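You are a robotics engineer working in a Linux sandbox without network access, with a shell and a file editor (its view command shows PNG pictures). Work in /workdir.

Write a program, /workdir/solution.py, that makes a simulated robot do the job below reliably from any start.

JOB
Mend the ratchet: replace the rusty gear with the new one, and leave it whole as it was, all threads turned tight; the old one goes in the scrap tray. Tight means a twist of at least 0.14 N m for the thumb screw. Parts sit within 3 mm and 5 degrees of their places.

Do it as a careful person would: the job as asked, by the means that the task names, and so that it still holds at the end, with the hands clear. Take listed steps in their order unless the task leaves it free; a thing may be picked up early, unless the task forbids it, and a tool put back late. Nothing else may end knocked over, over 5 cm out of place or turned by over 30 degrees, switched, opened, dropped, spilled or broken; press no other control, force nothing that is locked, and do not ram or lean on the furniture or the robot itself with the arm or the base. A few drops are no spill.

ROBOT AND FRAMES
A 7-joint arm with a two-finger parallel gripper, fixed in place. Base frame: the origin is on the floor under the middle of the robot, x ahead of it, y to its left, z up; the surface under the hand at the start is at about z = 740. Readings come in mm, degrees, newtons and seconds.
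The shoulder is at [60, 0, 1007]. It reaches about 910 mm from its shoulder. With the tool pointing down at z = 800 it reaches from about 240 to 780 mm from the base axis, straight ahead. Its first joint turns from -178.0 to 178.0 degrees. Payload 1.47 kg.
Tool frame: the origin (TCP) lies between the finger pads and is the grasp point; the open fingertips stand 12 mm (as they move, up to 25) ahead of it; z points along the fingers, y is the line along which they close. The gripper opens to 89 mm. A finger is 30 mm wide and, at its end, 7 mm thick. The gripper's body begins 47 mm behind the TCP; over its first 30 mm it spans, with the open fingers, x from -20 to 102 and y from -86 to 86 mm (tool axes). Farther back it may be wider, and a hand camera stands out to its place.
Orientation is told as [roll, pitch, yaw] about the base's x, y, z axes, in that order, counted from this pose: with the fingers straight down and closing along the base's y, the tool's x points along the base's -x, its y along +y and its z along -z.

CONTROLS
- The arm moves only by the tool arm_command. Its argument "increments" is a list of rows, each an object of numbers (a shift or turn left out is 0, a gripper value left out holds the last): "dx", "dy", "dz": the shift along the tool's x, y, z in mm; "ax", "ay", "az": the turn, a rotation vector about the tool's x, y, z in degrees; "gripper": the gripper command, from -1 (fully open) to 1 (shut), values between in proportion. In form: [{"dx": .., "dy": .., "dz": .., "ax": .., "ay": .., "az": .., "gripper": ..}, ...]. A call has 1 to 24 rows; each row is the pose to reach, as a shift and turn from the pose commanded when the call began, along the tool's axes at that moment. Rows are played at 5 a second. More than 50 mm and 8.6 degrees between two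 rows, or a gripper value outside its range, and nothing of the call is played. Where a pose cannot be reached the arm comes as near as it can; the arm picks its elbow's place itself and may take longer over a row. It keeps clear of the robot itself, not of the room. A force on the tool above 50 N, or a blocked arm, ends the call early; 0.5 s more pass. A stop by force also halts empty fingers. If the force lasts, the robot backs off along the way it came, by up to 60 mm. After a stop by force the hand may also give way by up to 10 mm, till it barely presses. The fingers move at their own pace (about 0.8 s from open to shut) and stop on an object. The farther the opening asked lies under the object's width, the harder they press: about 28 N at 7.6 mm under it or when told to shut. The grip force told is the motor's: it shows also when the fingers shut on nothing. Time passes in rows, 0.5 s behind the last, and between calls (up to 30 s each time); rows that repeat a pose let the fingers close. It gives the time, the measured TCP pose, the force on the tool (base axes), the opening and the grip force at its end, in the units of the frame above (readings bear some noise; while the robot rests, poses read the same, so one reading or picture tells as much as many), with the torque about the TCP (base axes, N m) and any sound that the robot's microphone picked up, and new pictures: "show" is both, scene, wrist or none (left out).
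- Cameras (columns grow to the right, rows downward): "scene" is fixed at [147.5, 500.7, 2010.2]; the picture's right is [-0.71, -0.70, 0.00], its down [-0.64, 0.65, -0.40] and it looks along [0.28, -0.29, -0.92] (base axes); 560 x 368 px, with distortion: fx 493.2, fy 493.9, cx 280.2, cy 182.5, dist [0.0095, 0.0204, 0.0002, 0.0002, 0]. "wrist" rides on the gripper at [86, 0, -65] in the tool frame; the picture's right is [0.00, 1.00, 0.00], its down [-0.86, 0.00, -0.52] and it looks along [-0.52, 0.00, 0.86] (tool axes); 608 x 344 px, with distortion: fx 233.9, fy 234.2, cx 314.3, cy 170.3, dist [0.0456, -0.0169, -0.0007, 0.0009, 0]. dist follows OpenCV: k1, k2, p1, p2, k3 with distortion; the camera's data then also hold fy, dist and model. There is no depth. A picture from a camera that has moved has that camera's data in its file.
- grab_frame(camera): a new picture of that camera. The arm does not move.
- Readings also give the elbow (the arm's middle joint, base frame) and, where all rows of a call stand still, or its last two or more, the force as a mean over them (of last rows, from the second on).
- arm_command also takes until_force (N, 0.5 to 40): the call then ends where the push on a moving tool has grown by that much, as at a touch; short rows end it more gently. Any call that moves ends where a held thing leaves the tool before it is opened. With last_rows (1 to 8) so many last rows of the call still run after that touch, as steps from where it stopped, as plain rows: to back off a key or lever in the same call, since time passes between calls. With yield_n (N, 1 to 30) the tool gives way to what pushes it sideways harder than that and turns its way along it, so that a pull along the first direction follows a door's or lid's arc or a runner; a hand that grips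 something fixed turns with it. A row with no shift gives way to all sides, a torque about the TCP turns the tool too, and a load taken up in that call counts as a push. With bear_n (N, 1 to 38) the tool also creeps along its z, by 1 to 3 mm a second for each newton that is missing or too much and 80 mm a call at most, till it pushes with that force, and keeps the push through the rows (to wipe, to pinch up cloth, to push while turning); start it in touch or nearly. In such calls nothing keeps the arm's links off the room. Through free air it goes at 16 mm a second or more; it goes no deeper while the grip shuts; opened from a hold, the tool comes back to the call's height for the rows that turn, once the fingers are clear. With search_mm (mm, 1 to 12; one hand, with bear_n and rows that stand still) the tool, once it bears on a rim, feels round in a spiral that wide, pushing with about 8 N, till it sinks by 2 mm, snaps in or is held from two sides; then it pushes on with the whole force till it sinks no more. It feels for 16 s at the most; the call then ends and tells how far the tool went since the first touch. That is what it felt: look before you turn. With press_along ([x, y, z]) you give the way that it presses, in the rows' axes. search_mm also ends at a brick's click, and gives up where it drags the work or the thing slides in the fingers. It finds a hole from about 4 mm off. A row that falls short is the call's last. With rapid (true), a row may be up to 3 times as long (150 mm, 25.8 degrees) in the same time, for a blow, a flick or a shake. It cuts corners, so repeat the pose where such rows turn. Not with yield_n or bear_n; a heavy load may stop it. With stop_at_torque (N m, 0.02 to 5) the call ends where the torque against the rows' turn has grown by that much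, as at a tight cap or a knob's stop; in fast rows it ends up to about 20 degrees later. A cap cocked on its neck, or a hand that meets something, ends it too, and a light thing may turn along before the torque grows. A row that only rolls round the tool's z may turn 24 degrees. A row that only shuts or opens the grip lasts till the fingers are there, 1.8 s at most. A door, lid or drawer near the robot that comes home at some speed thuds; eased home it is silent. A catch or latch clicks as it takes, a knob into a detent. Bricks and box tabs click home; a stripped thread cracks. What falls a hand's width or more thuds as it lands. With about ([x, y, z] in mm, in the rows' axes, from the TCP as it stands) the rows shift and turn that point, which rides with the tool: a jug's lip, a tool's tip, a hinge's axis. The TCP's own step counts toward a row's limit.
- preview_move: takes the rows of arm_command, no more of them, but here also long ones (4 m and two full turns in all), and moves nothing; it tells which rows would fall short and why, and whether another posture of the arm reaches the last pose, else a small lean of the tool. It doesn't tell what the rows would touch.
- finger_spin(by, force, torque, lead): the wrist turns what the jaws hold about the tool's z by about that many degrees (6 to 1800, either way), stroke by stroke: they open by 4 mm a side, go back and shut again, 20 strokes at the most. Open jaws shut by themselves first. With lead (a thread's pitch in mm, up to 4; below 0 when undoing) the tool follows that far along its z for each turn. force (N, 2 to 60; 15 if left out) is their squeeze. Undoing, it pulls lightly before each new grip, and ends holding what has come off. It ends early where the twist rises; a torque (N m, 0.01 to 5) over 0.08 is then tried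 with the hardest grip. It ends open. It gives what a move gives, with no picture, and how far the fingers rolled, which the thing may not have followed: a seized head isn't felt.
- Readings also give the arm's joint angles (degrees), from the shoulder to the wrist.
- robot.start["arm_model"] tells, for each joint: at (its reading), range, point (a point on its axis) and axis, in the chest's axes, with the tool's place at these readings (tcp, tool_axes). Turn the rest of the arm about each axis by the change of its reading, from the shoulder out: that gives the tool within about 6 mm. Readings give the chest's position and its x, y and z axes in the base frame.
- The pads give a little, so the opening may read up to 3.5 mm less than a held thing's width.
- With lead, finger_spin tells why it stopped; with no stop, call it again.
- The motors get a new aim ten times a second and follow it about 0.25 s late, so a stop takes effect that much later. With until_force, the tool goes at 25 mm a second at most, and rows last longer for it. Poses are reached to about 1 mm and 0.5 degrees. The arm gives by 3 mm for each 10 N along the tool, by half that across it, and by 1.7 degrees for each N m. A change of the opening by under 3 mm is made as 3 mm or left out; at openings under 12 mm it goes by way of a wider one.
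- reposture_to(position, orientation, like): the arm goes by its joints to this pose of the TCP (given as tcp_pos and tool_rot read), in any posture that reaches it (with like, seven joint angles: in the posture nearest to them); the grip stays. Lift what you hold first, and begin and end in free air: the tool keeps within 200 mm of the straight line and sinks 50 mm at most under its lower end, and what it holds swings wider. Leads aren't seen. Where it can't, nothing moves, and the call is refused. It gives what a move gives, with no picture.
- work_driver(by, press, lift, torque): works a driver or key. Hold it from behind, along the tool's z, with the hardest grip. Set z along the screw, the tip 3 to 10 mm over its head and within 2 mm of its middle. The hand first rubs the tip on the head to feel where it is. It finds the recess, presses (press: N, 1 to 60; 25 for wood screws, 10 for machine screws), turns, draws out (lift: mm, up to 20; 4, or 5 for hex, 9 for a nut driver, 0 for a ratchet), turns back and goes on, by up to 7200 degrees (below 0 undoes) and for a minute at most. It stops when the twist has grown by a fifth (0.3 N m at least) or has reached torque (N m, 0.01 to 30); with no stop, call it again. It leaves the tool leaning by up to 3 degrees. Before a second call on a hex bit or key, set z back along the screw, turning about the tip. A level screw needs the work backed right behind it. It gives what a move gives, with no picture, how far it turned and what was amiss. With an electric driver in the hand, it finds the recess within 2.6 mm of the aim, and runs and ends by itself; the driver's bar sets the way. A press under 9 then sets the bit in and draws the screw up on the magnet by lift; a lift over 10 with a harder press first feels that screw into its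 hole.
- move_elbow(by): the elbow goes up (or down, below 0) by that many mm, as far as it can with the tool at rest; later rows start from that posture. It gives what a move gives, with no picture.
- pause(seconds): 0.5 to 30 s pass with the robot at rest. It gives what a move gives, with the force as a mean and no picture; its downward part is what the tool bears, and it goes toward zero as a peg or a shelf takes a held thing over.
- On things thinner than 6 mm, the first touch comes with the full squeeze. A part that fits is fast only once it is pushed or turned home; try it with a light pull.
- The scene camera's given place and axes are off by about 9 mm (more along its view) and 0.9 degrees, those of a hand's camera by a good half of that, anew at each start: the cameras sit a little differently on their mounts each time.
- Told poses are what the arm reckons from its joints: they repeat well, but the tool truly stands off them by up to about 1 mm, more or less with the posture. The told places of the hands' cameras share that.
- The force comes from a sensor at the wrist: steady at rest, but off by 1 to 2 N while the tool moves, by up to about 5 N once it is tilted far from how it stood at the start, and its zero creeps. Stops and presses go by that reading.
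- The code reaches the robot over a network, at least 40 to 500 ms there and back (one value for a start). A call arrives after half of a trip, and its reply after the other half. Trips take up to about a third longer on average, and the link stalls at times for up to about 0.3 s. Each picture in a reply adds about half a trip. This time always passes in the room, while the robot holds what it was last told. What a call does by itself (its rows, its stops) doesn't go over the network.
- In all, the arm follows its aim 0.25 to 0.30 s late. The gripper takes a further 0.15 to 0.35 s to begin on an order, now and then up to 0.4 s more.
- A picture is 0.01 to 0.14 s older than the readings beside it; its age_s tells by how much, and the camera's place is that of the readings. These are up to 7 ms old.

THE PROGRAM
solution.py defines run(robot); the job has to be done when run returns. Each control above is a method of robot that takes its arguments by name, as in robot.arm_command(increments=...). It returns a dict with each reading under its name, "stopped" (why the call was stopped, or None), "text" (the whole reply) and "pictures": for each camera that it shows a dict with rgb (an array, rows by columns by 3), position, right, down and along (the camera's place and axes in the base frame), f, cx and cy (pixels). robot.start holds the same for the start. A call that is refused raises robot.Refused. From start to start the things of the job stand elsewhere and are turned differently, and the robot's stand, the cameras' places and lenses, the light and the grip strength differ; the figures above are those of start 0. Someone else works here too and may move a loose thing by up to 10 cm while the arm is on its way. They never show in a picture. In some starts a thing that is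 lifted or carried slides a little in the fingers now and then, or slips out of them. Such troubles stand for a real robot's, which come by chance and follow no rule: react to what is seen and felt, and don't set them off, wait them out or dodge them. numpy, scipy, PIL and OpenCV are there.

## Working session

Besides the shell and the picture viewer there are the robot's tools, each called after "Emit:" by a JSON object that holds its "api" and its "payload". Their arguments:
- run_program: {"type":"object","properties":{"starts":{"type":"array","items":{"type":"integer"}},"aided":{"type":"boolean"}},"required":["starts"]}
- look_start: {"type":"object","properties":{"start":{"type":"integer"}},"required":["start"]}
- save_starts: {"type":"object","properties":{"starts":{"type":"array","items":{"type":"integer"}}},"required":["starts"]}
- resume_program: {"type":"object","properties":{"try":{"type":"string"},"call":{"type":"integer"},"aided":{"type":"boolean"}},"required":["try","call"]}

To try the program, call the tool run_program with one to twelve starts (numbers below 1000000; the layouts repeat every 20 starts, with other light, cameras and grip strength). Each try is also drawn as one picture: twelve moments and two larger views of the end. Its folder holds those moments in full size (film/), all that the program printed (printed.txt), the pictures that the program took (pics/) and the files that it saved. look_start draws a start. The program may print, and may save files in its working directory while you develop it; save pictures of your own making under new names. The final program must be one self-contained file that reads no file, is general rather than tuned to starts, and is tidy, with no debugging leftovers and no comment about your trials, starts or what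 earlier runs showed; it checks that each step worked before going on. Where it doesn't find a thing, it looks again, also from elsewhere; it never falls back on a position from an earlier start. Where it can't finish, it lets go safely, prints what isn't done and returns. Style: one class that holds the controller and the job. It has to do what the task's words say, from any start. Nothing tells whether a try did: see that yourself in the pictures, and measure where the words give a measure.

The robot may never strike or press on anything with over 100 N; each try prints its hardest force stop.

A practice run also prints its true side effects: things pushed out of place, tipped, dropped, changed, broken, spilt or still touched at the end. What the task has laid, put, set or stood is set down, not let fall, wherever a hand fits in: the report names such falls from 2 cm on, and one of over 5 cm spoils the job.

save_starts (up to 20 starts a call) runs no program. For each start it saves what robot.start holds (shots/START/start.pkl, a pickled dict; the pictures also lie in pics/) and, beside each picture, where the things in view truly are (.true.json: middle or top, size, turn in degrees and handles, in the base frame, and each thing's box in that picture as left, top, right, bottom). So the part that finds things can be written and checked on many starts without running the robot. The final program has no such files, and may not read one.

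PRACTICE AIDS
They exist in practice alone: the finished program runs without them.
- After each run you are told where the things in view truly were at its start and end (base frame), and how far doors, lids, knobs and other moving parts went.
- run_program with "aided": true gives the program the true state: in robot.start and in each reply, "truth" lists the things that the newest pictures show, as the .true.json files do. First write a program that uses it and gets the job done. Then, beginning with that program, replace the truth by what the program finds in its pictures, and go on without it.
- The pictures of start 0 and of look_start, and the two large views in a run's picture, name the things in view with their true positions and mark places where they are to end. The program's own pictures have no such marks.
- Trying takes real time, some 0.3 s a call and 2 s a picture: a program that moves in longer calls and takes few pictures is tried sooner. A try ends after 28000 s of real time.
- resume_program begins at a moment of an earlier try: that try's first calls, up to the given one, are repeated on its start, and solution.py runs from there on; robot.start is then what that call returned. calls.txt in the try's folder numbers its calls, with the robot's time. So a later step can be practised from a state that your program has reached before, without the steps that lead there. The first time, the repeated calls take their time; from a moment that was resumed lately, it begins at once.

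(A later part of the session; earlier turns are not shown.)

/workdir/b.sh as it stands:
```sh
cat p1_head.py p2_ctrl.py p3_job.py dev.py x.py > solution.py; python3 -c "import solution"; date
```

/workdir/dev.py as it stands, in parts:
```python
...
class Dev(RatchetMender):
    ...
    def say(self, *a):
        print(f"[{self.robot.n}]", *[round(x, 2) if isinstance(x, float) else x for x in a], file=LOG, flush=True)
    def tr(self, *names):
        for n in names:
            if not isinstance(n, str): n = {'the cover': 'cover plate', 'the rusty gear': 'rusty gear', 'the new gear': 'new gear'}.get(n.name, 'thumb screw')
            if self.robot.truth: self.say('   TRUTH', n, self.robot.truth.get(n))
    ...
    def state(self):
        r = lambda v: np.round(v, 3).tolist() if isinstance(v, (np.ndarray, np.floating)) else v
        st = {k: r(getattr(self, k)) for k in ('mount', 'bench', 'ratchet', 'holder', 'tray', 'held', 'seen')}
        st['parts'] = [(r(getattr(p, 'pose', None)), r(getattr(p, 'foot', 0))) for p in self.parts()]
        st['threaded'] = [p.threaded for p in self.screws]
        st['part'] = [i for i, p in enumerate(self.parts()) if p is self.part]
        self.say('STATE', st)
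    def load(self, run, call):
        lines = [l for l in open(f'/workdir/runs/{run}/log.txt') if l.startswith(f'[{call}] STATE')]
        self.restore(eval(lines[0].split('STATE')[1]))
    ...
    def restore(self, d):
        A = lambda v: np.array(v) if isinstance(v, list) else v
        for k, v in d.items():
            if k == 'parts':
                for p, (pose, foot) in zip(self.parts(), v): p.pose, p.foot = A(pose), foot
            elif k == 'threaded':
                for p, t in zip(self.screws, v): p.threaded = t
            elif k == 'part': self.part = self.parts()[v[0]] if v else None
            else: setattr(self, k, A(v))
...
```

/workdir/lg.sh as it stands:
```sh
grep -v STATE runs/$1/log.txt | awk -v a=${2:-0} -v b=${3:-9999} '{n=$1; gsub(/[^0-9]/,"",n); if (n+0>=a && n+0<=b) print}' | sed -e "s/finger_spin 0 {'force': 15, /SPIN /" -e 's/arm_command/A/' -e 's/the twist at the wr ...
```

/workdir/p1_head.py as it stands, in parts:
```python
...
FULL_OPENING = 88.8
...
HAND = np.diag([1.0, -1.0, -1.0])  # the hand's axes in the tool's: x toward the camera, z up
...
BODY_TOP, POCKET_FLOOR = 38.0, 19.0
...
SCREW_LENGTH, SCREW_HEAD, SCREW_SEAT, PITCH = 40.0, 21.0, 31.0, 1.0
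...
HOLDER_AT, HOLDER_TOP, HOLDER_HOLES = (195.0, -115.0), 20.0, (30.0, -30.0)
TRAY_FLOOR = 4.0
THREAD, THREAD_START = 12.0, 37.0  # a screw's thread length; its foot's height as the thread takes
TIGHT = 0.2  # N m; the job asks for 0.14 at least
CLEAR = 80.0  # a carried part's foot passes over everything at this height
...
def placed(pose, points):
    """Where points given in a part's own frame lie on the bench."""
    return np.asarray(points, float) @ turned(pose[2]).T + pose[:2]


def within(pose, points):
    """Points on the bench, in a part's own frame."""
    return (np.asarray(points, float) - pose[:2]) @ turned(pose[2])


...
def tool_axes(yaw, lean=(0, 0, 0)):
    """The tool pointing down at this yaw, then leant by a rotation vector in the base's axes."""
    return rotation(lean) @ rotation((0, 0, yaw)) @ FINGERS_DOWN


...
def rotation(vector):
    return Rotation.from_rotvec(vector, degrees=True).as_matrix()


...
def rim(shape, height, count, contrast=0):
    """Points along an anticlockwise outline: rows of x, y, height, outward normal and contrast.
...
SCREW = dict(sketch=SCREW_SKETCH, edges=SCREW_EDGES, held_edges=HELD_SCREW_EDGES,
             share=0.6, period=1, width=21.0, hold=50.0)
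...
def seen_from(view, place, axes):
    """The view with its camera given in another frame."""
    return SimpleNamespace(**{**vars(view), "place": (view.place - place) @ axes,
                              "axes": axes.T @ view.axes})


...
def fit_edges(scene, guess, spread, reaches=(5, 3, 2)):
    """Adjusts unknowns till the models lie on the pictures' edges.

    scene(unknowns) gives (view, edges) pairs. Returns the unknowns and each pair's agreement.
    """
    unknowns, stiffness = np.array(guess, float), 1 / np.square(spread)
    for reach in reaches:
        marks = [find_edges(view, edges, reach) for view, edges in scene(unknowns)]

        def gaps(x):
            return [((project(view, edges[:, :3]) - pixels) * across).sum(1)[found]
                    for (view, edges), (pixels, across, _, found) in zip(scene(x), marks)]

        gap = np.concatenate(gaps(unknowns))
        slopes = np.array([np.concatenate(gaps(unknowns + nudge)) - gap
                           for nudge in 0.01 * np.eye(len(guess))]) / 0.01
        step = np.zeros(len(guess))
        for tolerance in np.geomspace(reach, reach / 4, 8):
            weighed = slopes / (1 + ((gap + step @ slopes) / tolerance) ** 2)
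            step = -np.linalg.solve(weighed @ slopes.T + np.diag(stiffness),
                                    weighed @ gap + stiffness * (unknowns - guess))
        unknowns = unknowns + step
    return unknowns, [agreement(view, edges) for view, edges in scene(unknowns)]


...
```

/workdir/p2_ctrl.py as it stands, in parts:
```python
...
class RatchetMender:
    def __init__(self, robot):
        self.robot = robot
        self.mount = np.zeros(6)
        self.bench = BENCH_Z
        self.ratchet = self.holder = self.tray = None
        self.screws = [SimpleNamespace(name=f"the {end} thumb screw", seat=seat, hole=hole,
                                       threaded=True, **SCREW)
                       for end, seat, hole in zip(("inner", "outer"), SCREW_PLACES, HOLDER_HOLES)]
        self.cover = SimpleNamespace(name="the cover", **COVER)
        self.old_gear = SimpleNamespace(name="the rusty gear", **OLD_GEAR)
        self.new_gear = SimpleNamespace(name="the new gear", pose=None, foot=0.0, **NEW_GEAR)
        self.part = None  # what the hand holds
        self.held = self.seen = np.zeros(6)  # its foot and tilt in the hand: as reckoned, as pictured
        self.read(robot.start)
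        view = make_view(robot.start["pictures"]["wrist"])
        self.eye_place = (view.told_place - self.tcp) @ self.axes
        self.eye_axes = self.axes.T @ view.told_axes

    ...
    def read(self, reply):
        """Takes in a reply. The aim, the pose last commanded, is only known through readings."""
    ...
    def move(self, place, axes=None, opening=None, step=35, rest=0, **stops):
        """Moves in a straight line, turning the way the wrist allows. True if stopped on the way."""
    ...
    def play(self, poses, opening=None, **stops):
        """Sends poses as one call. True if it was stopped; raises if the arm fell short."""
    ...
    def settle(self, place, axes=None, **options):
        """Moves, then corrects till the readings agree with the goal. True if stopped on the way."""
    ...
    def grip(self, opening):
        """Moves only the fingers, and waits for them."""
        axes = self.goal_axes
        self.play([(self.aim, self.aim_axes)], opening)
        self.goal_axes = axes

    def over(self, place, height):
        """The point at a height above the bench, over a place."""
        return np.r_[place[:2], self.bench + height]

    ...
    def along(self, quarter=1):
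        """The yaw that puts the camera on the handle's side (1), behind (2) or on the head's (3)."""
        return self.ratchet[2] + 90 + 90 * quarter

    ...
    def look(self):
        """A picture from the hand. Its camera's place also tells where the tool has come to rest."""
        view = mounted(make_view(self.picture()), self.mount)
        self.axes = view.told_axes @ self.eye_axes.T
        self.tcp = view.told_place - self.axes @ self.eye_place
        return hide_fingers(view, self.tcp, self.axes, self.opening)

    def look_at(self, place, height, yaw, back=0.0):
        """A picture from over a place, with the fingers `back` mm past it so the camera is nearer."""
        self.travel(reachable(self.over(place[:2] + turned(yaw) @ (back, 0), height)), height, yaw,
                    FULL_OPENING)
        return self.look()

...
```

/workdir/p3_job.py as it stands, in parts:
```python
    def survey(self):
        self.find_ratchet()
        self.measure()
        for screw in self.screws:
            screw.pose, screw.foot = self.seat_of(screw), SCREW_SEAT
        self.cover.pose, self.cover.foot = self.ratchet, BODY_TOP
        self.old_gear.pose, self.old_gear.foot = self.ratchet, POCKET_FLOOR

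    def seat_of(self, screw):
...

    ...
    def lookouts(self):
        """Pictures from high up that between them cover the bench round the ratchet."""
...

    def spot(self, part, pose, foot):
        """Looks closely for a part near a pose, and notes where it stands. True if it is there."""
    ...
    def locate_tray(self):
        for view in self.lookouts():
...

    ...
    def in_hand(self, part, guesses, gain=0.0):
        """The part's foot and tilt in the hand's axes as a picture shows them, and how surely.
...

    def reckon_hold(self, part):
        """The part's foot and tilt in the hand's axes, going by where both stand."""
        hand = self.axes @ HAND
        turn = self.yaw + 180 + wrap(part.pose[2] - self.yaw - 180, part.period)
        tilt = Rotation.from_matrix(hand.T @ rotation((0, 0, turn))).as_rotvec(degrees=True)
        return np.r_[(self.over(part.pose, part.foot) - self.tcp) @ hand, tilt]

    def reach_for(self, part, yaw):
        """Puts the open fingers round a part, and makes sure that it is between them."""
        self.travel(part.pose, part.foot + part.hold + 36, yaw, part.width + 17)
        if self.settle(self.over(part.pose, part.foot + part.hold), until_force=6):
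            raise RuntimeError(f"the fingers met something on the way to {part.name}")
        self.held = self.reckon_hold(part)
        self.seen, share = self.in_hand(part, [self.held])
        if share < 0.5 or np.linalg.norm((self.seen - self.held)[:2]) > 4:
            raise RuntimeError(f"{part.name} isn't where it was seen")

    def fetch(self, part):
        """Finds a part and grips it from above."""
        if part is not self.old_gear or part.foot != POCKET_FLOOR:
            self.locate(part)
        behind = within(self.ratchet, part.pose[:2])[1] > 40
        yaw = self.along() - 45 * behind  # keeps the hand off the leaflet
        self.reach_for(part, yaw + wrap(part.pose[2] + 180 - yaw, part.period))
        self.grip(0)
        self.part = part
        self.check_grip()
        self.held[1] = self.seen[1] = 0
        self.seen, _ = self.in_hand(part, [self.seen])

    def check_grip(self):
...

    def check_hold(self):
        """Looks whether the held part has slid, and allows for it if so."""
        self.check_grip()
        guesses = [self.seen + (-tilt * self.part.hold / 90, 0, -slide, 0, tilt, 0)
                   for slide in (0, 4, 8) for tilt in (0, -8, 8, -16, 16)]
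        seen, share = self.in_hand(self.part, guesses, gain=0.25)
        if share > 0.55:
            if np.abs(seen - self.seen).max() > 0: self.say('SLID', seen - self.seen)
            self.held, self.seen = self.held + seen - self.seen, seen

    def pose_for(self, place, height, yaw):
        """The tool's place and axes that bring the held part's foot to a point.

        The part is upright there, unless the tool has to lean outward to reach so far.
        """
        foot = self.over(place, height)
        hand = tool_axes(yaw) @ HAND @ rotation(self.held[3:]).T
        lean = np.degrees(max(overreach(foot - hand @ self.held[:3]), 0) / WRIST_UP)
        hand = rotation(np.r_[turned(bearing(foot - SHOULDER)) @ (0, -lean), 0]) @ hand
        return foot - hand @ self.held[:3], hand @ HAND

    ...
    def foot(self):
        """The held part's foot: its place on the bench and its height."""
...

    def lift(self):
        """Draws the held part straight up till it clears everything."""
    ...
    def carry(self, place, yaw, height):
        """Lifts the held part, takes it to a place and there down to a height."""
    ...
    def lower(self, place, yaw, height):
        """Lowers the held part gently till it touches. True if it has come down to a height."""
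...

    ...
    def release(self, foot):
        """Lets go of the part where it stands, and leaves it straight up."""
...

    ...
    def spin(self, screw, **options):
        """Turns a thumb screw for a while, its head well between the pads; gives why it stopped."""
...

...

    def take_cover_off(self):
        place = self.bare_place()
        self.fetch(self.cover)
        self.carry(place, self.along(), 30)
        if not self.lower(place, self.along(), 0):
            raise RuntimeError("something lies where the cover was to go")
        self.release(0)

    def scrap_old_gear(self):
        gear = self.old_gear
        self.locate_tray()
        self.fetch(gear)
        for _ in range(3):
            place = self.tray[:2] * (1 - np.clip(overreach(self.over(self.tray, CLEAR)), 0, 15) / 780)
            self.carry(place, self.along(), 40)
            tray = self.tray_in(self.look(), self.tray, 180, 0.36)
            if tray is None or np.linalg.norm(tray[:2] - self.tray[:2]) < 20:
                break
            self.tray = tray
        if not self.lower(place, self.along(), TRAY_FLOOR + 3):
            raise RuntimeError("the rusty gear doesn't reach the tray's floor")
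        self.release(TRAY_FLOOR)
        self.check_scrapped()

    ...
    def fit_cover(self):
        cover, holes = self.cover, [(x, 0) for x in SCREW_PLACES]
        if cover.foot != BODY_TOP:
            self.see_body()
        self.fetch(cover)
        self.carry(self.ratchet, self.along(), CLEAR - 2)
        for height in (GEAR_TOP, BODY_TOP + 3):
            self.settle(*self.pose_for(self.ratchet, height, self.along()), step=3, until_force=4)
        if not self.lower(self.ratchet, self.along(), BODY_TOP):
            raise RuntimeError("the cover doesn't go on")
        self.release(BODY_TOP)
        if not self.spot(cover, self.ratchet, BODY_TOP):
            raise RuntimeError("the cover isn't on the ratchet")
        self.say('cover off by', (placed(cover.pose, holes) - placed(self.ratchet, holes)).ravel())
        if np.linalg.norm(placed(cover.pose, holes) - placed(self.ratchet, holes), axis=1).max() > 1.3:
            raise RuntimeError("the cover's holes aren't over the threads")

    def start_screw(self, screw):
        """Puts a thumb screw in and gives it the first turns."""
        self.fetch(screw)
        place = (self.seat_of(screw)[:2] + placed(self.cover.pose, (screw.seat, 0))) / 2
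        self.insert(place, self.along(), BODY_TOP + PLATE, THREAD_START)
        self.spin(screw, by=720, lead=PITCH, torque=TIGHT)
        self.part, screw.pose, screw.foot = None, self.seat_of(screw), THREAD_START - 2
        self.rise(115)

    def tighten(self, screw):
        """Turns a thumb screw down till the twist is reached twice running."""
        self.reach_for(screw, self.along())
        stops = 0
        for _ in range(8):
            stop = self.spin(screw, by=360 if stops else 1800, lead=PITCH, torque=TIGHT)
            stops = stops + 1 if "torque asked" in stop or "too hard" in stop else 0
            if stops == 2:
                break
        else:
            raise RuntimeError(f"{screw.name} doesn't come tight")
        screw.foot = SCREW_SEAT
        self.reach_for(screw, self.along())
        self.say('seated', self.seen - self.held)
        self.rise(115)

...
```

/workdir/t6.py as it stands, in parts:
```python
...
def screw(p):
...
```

View /workdir/v/m.png

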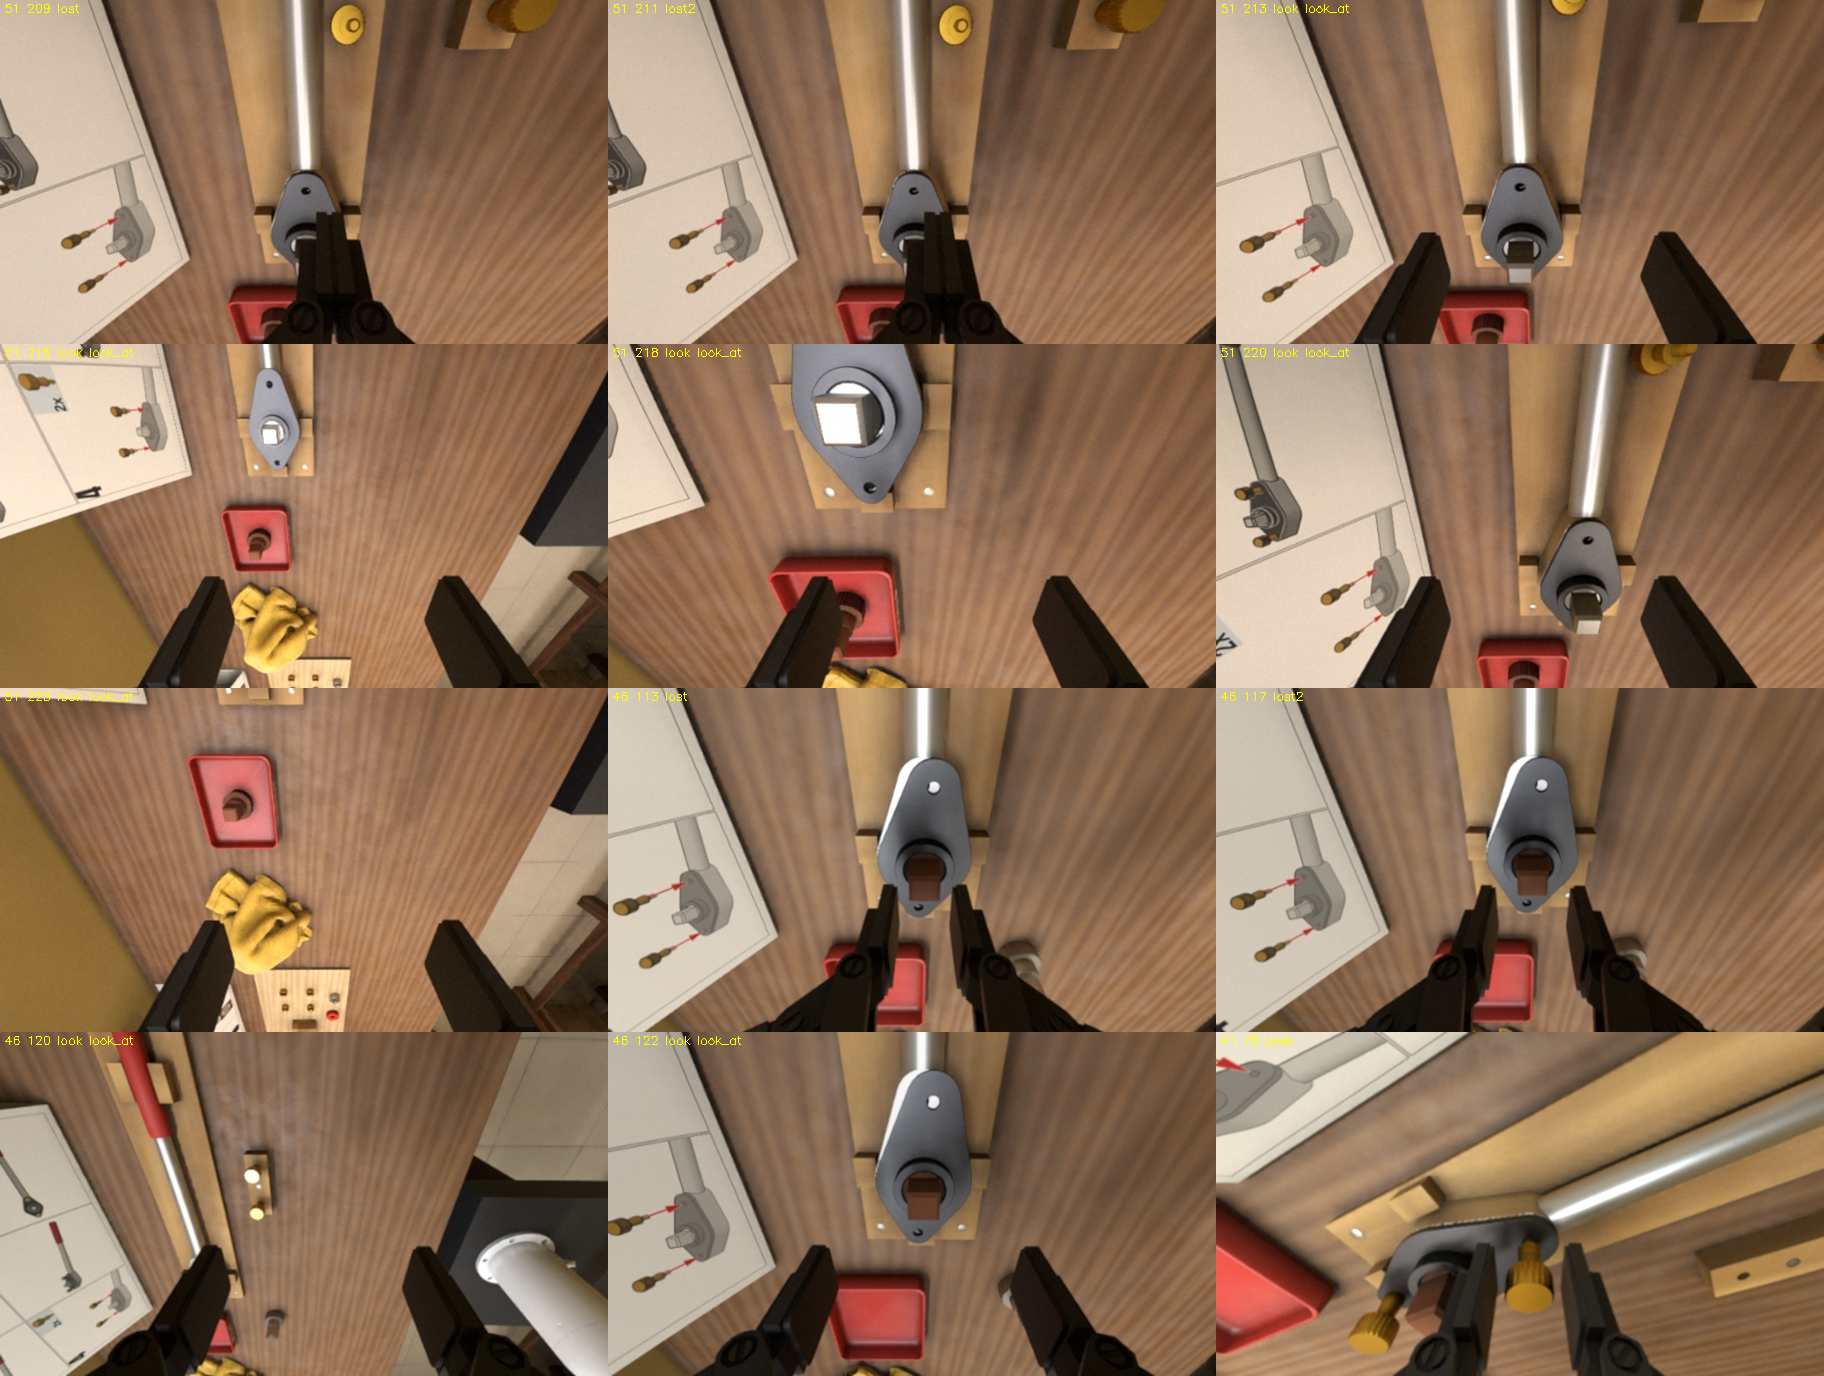

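```bash
cd /workdir && grep -o '^\[[0-9]*\] STATE' runs/018_start41/log.txt | head -1; cat > x.py <<'E'
def experiment(m):
    m.load('018_start41', 28)
    s=m.screws[0]
    m.look(); m.tr(s)
    m.grip(0); p=m.aim.copy(); y=m.yaw
    m.move(p+(0,0,8),step=1,until_force=8); m.look(); m.tr(s)
    m.move(p,rest=1)
    for k in range(1,9):
        m.move(p+(0,0,1.5),tool_axes(y+20*k),rest=2); m.look(); m.tr(s)
    m.move(p+(0,0,8),step=1,until_force=8); m.look(); m.tr(s)
E
sh b.sh
```

```text
[28] STATE
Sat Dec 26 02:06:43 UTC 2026
```

Emit:
{"api": "resume_program", "payload": {"try": "018_start41", "call": 56, "aided": true}}

```text
start 41: the program ran to its end; ended at 337 s after 25 calls; force stops 0; side effects: rt screw1 is still touched; picture: runs/019_start41/film.png
truly, at the start (base frame, mm): new gear middle [484.0, 71.0, 767.0], turned 70.0 degrees; cover plate middle [680.0, -67.0, 785.0], turned -90.0 degrees; thumb screw middle [680.0, -18.0, 791.0], turned -90.0 degrees; thumb screw middle [680.0, -112.0, 791.0], turned -90.0 degrees; rusty gear middle [680.0, -60.0, 786.0], turned -90.0 degrees; scrap tray top [730.0, 140.0, 744.0], turned -90.0 degrees; ratchet body middle [680.0, -233.0, 765.0], turned -90.0 degrees
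truly, at the end (base frame, mm): new gear middle [484.0, 71.0, 767.0], turned 70.0 degrees; cover plate middle [679.0, -68.0, 785.0], turned -90.0 degrees; thumb screw middle [679.0, -18.0, 791.0], turned -90.0 degrees; thumb screw middle [680.0, -112.0, 796.0], turned -111.0 degrees; rusty gear middle [679.0, -60.0, 786.0], turned -90.0 degrees; scrap tray top [730.0, 140.0, 744.0], turned -90.0 degrees; ratchet body middle [680.0, -234.0, 765.0], turned -90.0 degrees; ratchet leaflet middle [872.0, -170.0, 873.0], turned -91.0 degrees; scrap tray middle [730.0, 140.0, 752.0], turned -90.0 degrees
```

```bash
cd /workdir; sh lg.sh 019_start41
```

```text
[1] T scr [([680, -18, 791], -90, 0), ([680, -112, 797], 129, 0)]
    #2 A 1 {} t306.9 [680, -112.4, 824.8] [0.2, 0.1, -61.5] F[0.3, -0.4, -0.1] T0.02 w20.4/27.7 j20.5,-119.8 e1194
    #3 A 9 {uf: 8} t309.4 [679.5, -112.3, 833.8] [0.2, 0.1, -61.5] F[-0.1, -0.2, -0.4] T0.02 w20.4/28.4 j20.7,-120 e1198
[4] T scr [([680, -18, 791], -90, 0), ([679, -112, 806], 129, 0)]
    #5 A 2 {} t310.6 [679.9, -112.4, 824.9] [0.1, 0.2, -61.5] F[-0.6, 0.7, 0.3] T0.03 w20.4/27.4 j20.5,-119.9 e1194
    #6 A 5 {} t312.2 [680.1, -112.3, 825] [0.1, 0.1, -41.5] F[1.2, -0.3, -2.5] T-0.06 w20.7/28.2 j24.1,-138.1 e1192
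[7] T scr [([680, -18, 791], -90, 0), ([680, -112, 797], 132, 0)]
    #8 A 5 {} t314 [680.3, -112.4, 826.5] [0.1, -0.3, -21.2] F[0.1, 0.6, -0.6] T0.01 w20.7/27.9 j27.8,-156.6 e1191
[9] T scr [([680, -18, 791], -90, 0), ([680, -112, 798], 132, 1)]
    #10 A 5 {} t315.8 [680.5, -112.3, 826.6] [0.2, 0, -1.6] F[0.4, 0.7, -0.4] T0.02 w20.7/27.8 j31.4,-174.8 e1187
[11] T scr [([680, -18, 791], -90, 0), ([680, -112, 798], 151, 2)]
    #12 A 20 {} t320.6 [679.3, -111.9, 825.3] [-0.2, -0.1, -159.7] F[-2.6, 1.1, -2.1] T0.05 w20.7/28.2 j2,-29.8 e1200
    #13 A 20 {} t325.3 [680.3, -111.4, 824.8] [0.2, 0, 42] F[-2.3, 2.7, -5.2] T0.04 w20.7/28 j-27.2,115.6 e1189
    #14 A 5 {} t326.9 [680.2, -111.4, 824.7] [0, -0.1, 18.7] F[0, 2.8, -7.6] T0.04 w20.7/27.6 j-31.4,137 e1187
[15] T scr [([680, -18, 791], -90, 0), ([680, -112, 796], 171, 0)]
    #16 A 5 {} t328.7 [680.2, -111.4, 824.8] [0.1, 0.1, 38.2] F[0.9, 3.4, -8.7] T0 w20.7/27.3 j-27.9,119.1 e1189
[17] T scr [([680, -18, 791], -90, 0), ([680, -112, 796], -170, 0)]
    #18 A 5 {} t330.5 [679.7, -111.7, 824.9] [0.1, 0.1, 58.5] F[-0.6, 3.6, -8] T0.01 w20.7/28 j-24.2,100.5 e1192
[19] T scr [([679, -18, 791], -90, 0), ([679, -112, 796], -150, 0)]
    #20 A 5 {} t332.3 [679.6, -111.7, 825.1] [0.1, 0, 78.6] F[-0.1, 3.9, -8.8] T0.01 w20.7/27.8 j-20.5,82.1 e1195
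[21] T scr [([679, -18, 791], -90, 0), ([679, -112, 796], -130, 0)]
    #22 A 5 {} t334.1 [679.5, -111.7, 825.2] [0, 0, 98.6] F[1.1, 3.6, -10.9] T0.03 w20.7/27.5 j-16.8,63.7 e1197
[23] T scr [([679, -18, 791], -90, 0), ([679, -112, 796], -111, 0)]
    #24 A 8 {uf: 8} t336.8 [679.7, -111.8, 825.3] [0.1, -0.1, 98.5] F[-2.3, 3.1, -3.1] T0.03 w20.7/28.1 j-16.7,63.8 e1196 stopped in row 8: TOUCH
[25] T scr [([679, -18, 791], -90, 0), ([680, -112, 796], -111, 0)]
```

```bash
cd /workdir && python3 - <<'E'
s=open('p1_head.py').read()
s=s.replace("TIGHT = 0.2  #","TIGHT = 0.22  #")
open('p1_head.py','w').write(s)
s=open('p2_ctrl.py').read()
s=s.replace("""seat=seat, hole=hole,
                                       threaded=True, **SCREW)""","seat=seat, hole=hole, **SCREW)")
open('p2_ctrl.py','w').write(s)
s=open('p3_job.py').read()
def swap(s,a,b,new):
    i=s.index("    def "+a+"("); j=s.index("    def "+b+"(") if b[0]!='#' and b[0]!='@' else s.index("    "+b,i)
    return s[:i]+new+s[j:]
s=swap(s,"in_hand","reckon_hold",'''    def fit_in_hand(self, view, part, guesses, spread=(3, 1.5, 3, 0.5, 4, 2)):
        """The part's foot and tilt in the hand's axes as a picture shows them, and how surely."""
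        if part.held_edges is None:
            return guesses[0], 1.0
        hand = self.axes @ HAND

        def scene(x):
            return [(seen_from(view, self.tcp + hand @ x[:3], hand @ rotation(x[3:])), part.held_edges)]

        fits = [fit_edges(scene, guess, spread, (6, 4, 3, 2) if any(spread) else ()) for guess in guesses]
        pose, (share,) = max(fits, key=lambda fit: fit[1])
        self.say('in hand', part.name, spread, pose, share)
        self.tr(part)
        return pose, share

''')
s=s.replace("self.seen, share = self.in_hand(part, [self.held])","self.seen, share = self.fit_in_hand(self.look(), part, [self.held + (0, 0, z, 0, 0, 0) for z in (0, 3)])")
s=s.replace("self.seen, _ = self.in_hand(part, [self.seen])","self.seen, _ = self.fit_in_hand(self.look(), part, [self.seen])")
s=swap(s,"check_hold","pose_for",'''    def check_hold(self):
        """Looks whether the held part has slid down or tilted, and allows for it if so."""
        self.check_grip()
        view, part = self.look(), self.part
        _, before = self.fit_in_hand(view, part, [self.seen], (0,) * 6)
        for tilts, spread in (((0,), (0.4, 0.4, 5, 0.1, 0.3, 0.5)), ((0, -8, 8), (3, 1, 4, 0.3, 4, 2))):
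            if before < 0.68:
                guesses = [self.seen + (-tilt * part.hold / 90, 0, -slide, 0, tilt, 0)
                           for slide in (0, 4, 8) for tilt in tilts]
                seen, share = self.fit_in_hand(view, part, guesses, spread)
                if share > max(before + 0.25, 0.6):
                    self.say('SLID', seen - self.seen)
                    self.held, self.seen = self.held + seen - self.seen, seen
                    return

''')
s=swap(s,"lower","release",'''    def lower(self, place, yaw, height, force=4):
        """Lowers the held part gently toward a height till it touches; gives its foot's height then."""
        self.move(*self.pose_for(place, height - 6, yaw), step=2, until_force=force)
        self.check_grip()
        self.say('lowered', self.foot, height)
        self.tr(self.part)
        return self.foot[2]

    def insert(self, place, yaw, rim_height, seat):
        """Puts the held part into a hole, feeling for it if it lands on the rim."""
        self.carry(place, yaw, rim_height + 8)
        for reach in (2, 4, 5):
            self.settle(*self.pose_for(place, rim_height + 3, yaw), until_force=4)
            if self.lower(place, yaw, seat) > rim_height - 2:
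                self.play([(self.aim, self.aim_axes)] * 3, bear_n=8, search_mm=reach,
                          press_along=list(-self.aim_axes[2]))
                self.say('searched', self.foot)
                self.tr(self.part)
            elif self.foot[2] > seat + 2.5:
                self.lower(place, yaw, seat, force=6)
            self.check_grip()
            if self.foot[2] < rim_height - 3:
                return
            self.move(self.aim + (0, 0, 12), step=4)
            self.check_hold()
        raise RuntimeError(f"{self.part.name} doesn't go in")

''')
s=s.replace("if not self.lower(place, self.along(), 0):","if self.lower(place, self.along(), 0) > 8:")
s=s.replace("if not self.lower(place, self.along(), TRAY_FLOOR + 3):","if self.lower(place, self.along(), TRAY_FLOOR) > TRAY_FLOOR + 14:")
s=s.replace("if not self.lower(self.ratchet, self.along(), BODY_TOP):","if self.lower(self.ratchet, self.along(), BODY_TOP) > BODY_TOP + 8:")
s=s.replace(".max() > 1.3:",".max() > 1.6:")
s=swap(s,"spin","take_cover_off",'''    def spin(self, screw, by, **options):
        """Turns a thumb screw down (or up, below 0) for a while; gives why it stopped."""
        if self.part is None:
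            self.settle(self.over(screw.pose, SCREW_SEAT + screw.hold + 2), tool_axes(self.yaw))
        reply = self.read(self.robot.finger_spin(by=by, force=15, lead=PITCH * np.sign(by), **options))
        self.say('keys', [k for k in reply if 'roll' in k])
        screw.foot = np.clip(screw.foot - PITCH * reply["fingers rolled"] / 360, SCREW_SEAT, THREAD_START)
        return reply["stopped"] or ""

    def comes_out(self):
        """Pulls lightly at the gripped thumb screw. True if it follows."""
        return not self.move(self.aim + (0, 0, 7), step=1, until_force=4)

    def unscrew(self, screw):
        """Undoes a thumb screw and holds it. The last turn is made with a light pull."""
        self.reach_for(screw, self.along())
        bias = self.seen - self.held
        for _ in range(4):
            left = 360 * (THREAD_START - screw.foot) / PITCH - 220
            if left > 90 and abs(self.opening - screw.width) > 4:
                self.spin(screw, -left)
        for _ in range(8):
            self.grip(screw.width + 12)
            self.settle(self.over(screw.pose, THREAD_START + screw.hold), tool_axes(self.along() - 30))
            self.grip(0)
            self.move(self.aim + (0, 0, 1.5), tool_axes(self.along() + 140))
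            if self.comes_out():
                break
        else:
            raise RuntimeError(f"{screw.name} doesn't come out")
        self.part, screw.foot = screw, THREAD_START
        self.check_grip()
        guesses = [np.array([0, 0, -screw.hold - z, 0, 0, 0]) for z in (0, 3, 6)]
        self.seen, _ = self.fit_in_hand(self.look(), screw, guesses, (1.5, 1.5, 3, 0.5, 1, 0.1))
        self.held = self.seen - bias * (1, 1, 0, 0, 1, 0)

    def in_its_hole(self, screw):
        return screw.foot > HOLDER_TOP and np.linalg.norm((screw.pose - self.seat_of(screw))[:2]) < 4

    def take_out(self, screw):
        """Undoes a thumb screw and stands it in the holder."""
        if self.in_its_hole(screw):
            self.unscrew(screw)
        else:
            self.fetch(screw)
        self.insert(placed(self.holder, (screw.hole, 0)), self.along(), HOLDER_TOP, HOLDER_TOP - THREAD)
        self.release(HOLDER_TOP - THREAD)
        if not self.spot(screw, screw.pose, screw.foot):
            raise RuntimeError(f"{screw.name} doesn't stand in the holder")

''')
s=s.replace("self.spin(screw, by=720, lead=PITCH, torque=TIGHT)\n        self.part, screw.pose, screw.foot = None, self.seat_of(screw), THREAD_START - 2","screw.pose, screw.foot = self.seat_of(screw), THREAD_START\n        self.spin(screw, 720, torque=TIGHT)\n        self.part = None")
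s=s.replace("self.spin(screw, by=360 if stops else 1800, lead=PITCH, torque=TIGHT)","self.spin(screw, 360 if stops else 1800, torque=TIGHT)")
open('p3_job.py','w').write(s)
s=open('p1_head.py').read()
s=s.replace("unknowns, stiffness = np.array(guess, float), 1 / np.square(spread)","unknowns, stiffness = np.array(guess, float), 1 / np.maximum(spread, 1e-3) ** 2")
open('p1_head.py','w').write(s)
s=open('dev.py').read()
s=s.replace("        st['threaded'] = [p.threaded for p in self.screws]\n","").replace("for p, t in zip(self.screws, v): p.threaded = t","pass")
open('dev.py','w').write(s)
E
grep -n "fingers rolled" -r runs/018_start41/calls.txt runs/018_start41/printed.txt | head -2
cat > x.py <<'E'
NAMES={'the cover': 'cover plate', 'the rusty gear': 'rusty gear', 'the new gear': 'new gear'}
def drop(m,target,rng,lo=0.0,hi=1.0):
    part=m.part; m.lift()
    goal,axes=m.pose_for(target,CLEAR,m.yaw); start=m.aim.copy()
    n=int(np.linalg.norm(goal-start)/25)+1; k=int(rng.uniform(lo,hi)*n)
    rows=[]
    for i in range(1,n+1):
        sh=m.aim_axes.T@((goal-start)*i/n)
        rows.append(dict(dx=float(sh[0]),dy=float(sh[1]),dz=float(sh[2]),gripper=1.0 if i<k-2 else float(1-2*(part.width+5)/FULL_OPENING)))
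    m.read(m.robot.arm_command(increments=rows[:24])); m.part=None
    m.read(m.robot.pause(seconds=8))
    name=NAMES.get(part.name,'thumb screw'); m.robot.truth.pop(name,None)
    for v in m.lookouts(): m.shots[-1]['name']+=' far '+part.name
    T=m.robot.truth.get(name) or []
    if name=='thumb screw': T=[t for t in T if all(np.linalg.norm(np.array(t[0][:2])-q)>3 for q in m.others)] or T
    m.say('DROP',part.name,T,[within(m.ratchet,t[0][:2]).round() for t in T])
    if T:
        p=np.array(T[0][0]); m.others.append(p[:2])
        for q in (1,2,3):
            m.look_at(p,130,m.along(q),back=35); m.shots[-1]['name']+=' near '+part.name; m.shots[-1]['target']=T[0]
def experiment(m):
    rng=np.random.default_rng(int(abs(m.tcp[0]*1000+m.tcp[1]*10)))
    m.survey(); m.state()
    m.others=[m.seat_of(m.screws[1])[:2]]
    for s in m.screws:
        m.unscrew(s); drop(m,placed(m.holder,(s.hole,0)),rng,0.25,1)
    m.state()
    m.fetch(m.cover); drop(m,placed(m.ratchet,(190,-210)),rng,0.1,0.8)
    m.locate_tray()
    m.fetch(m.old_gear); drop(m,m.tray,rng,0.2,1)
    m.fetch(m.new_gear); drop(m,m.ratchet,rng,0.7,1.3)
E
sh b.sh
```

```text
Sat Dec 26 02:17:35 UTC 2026
```

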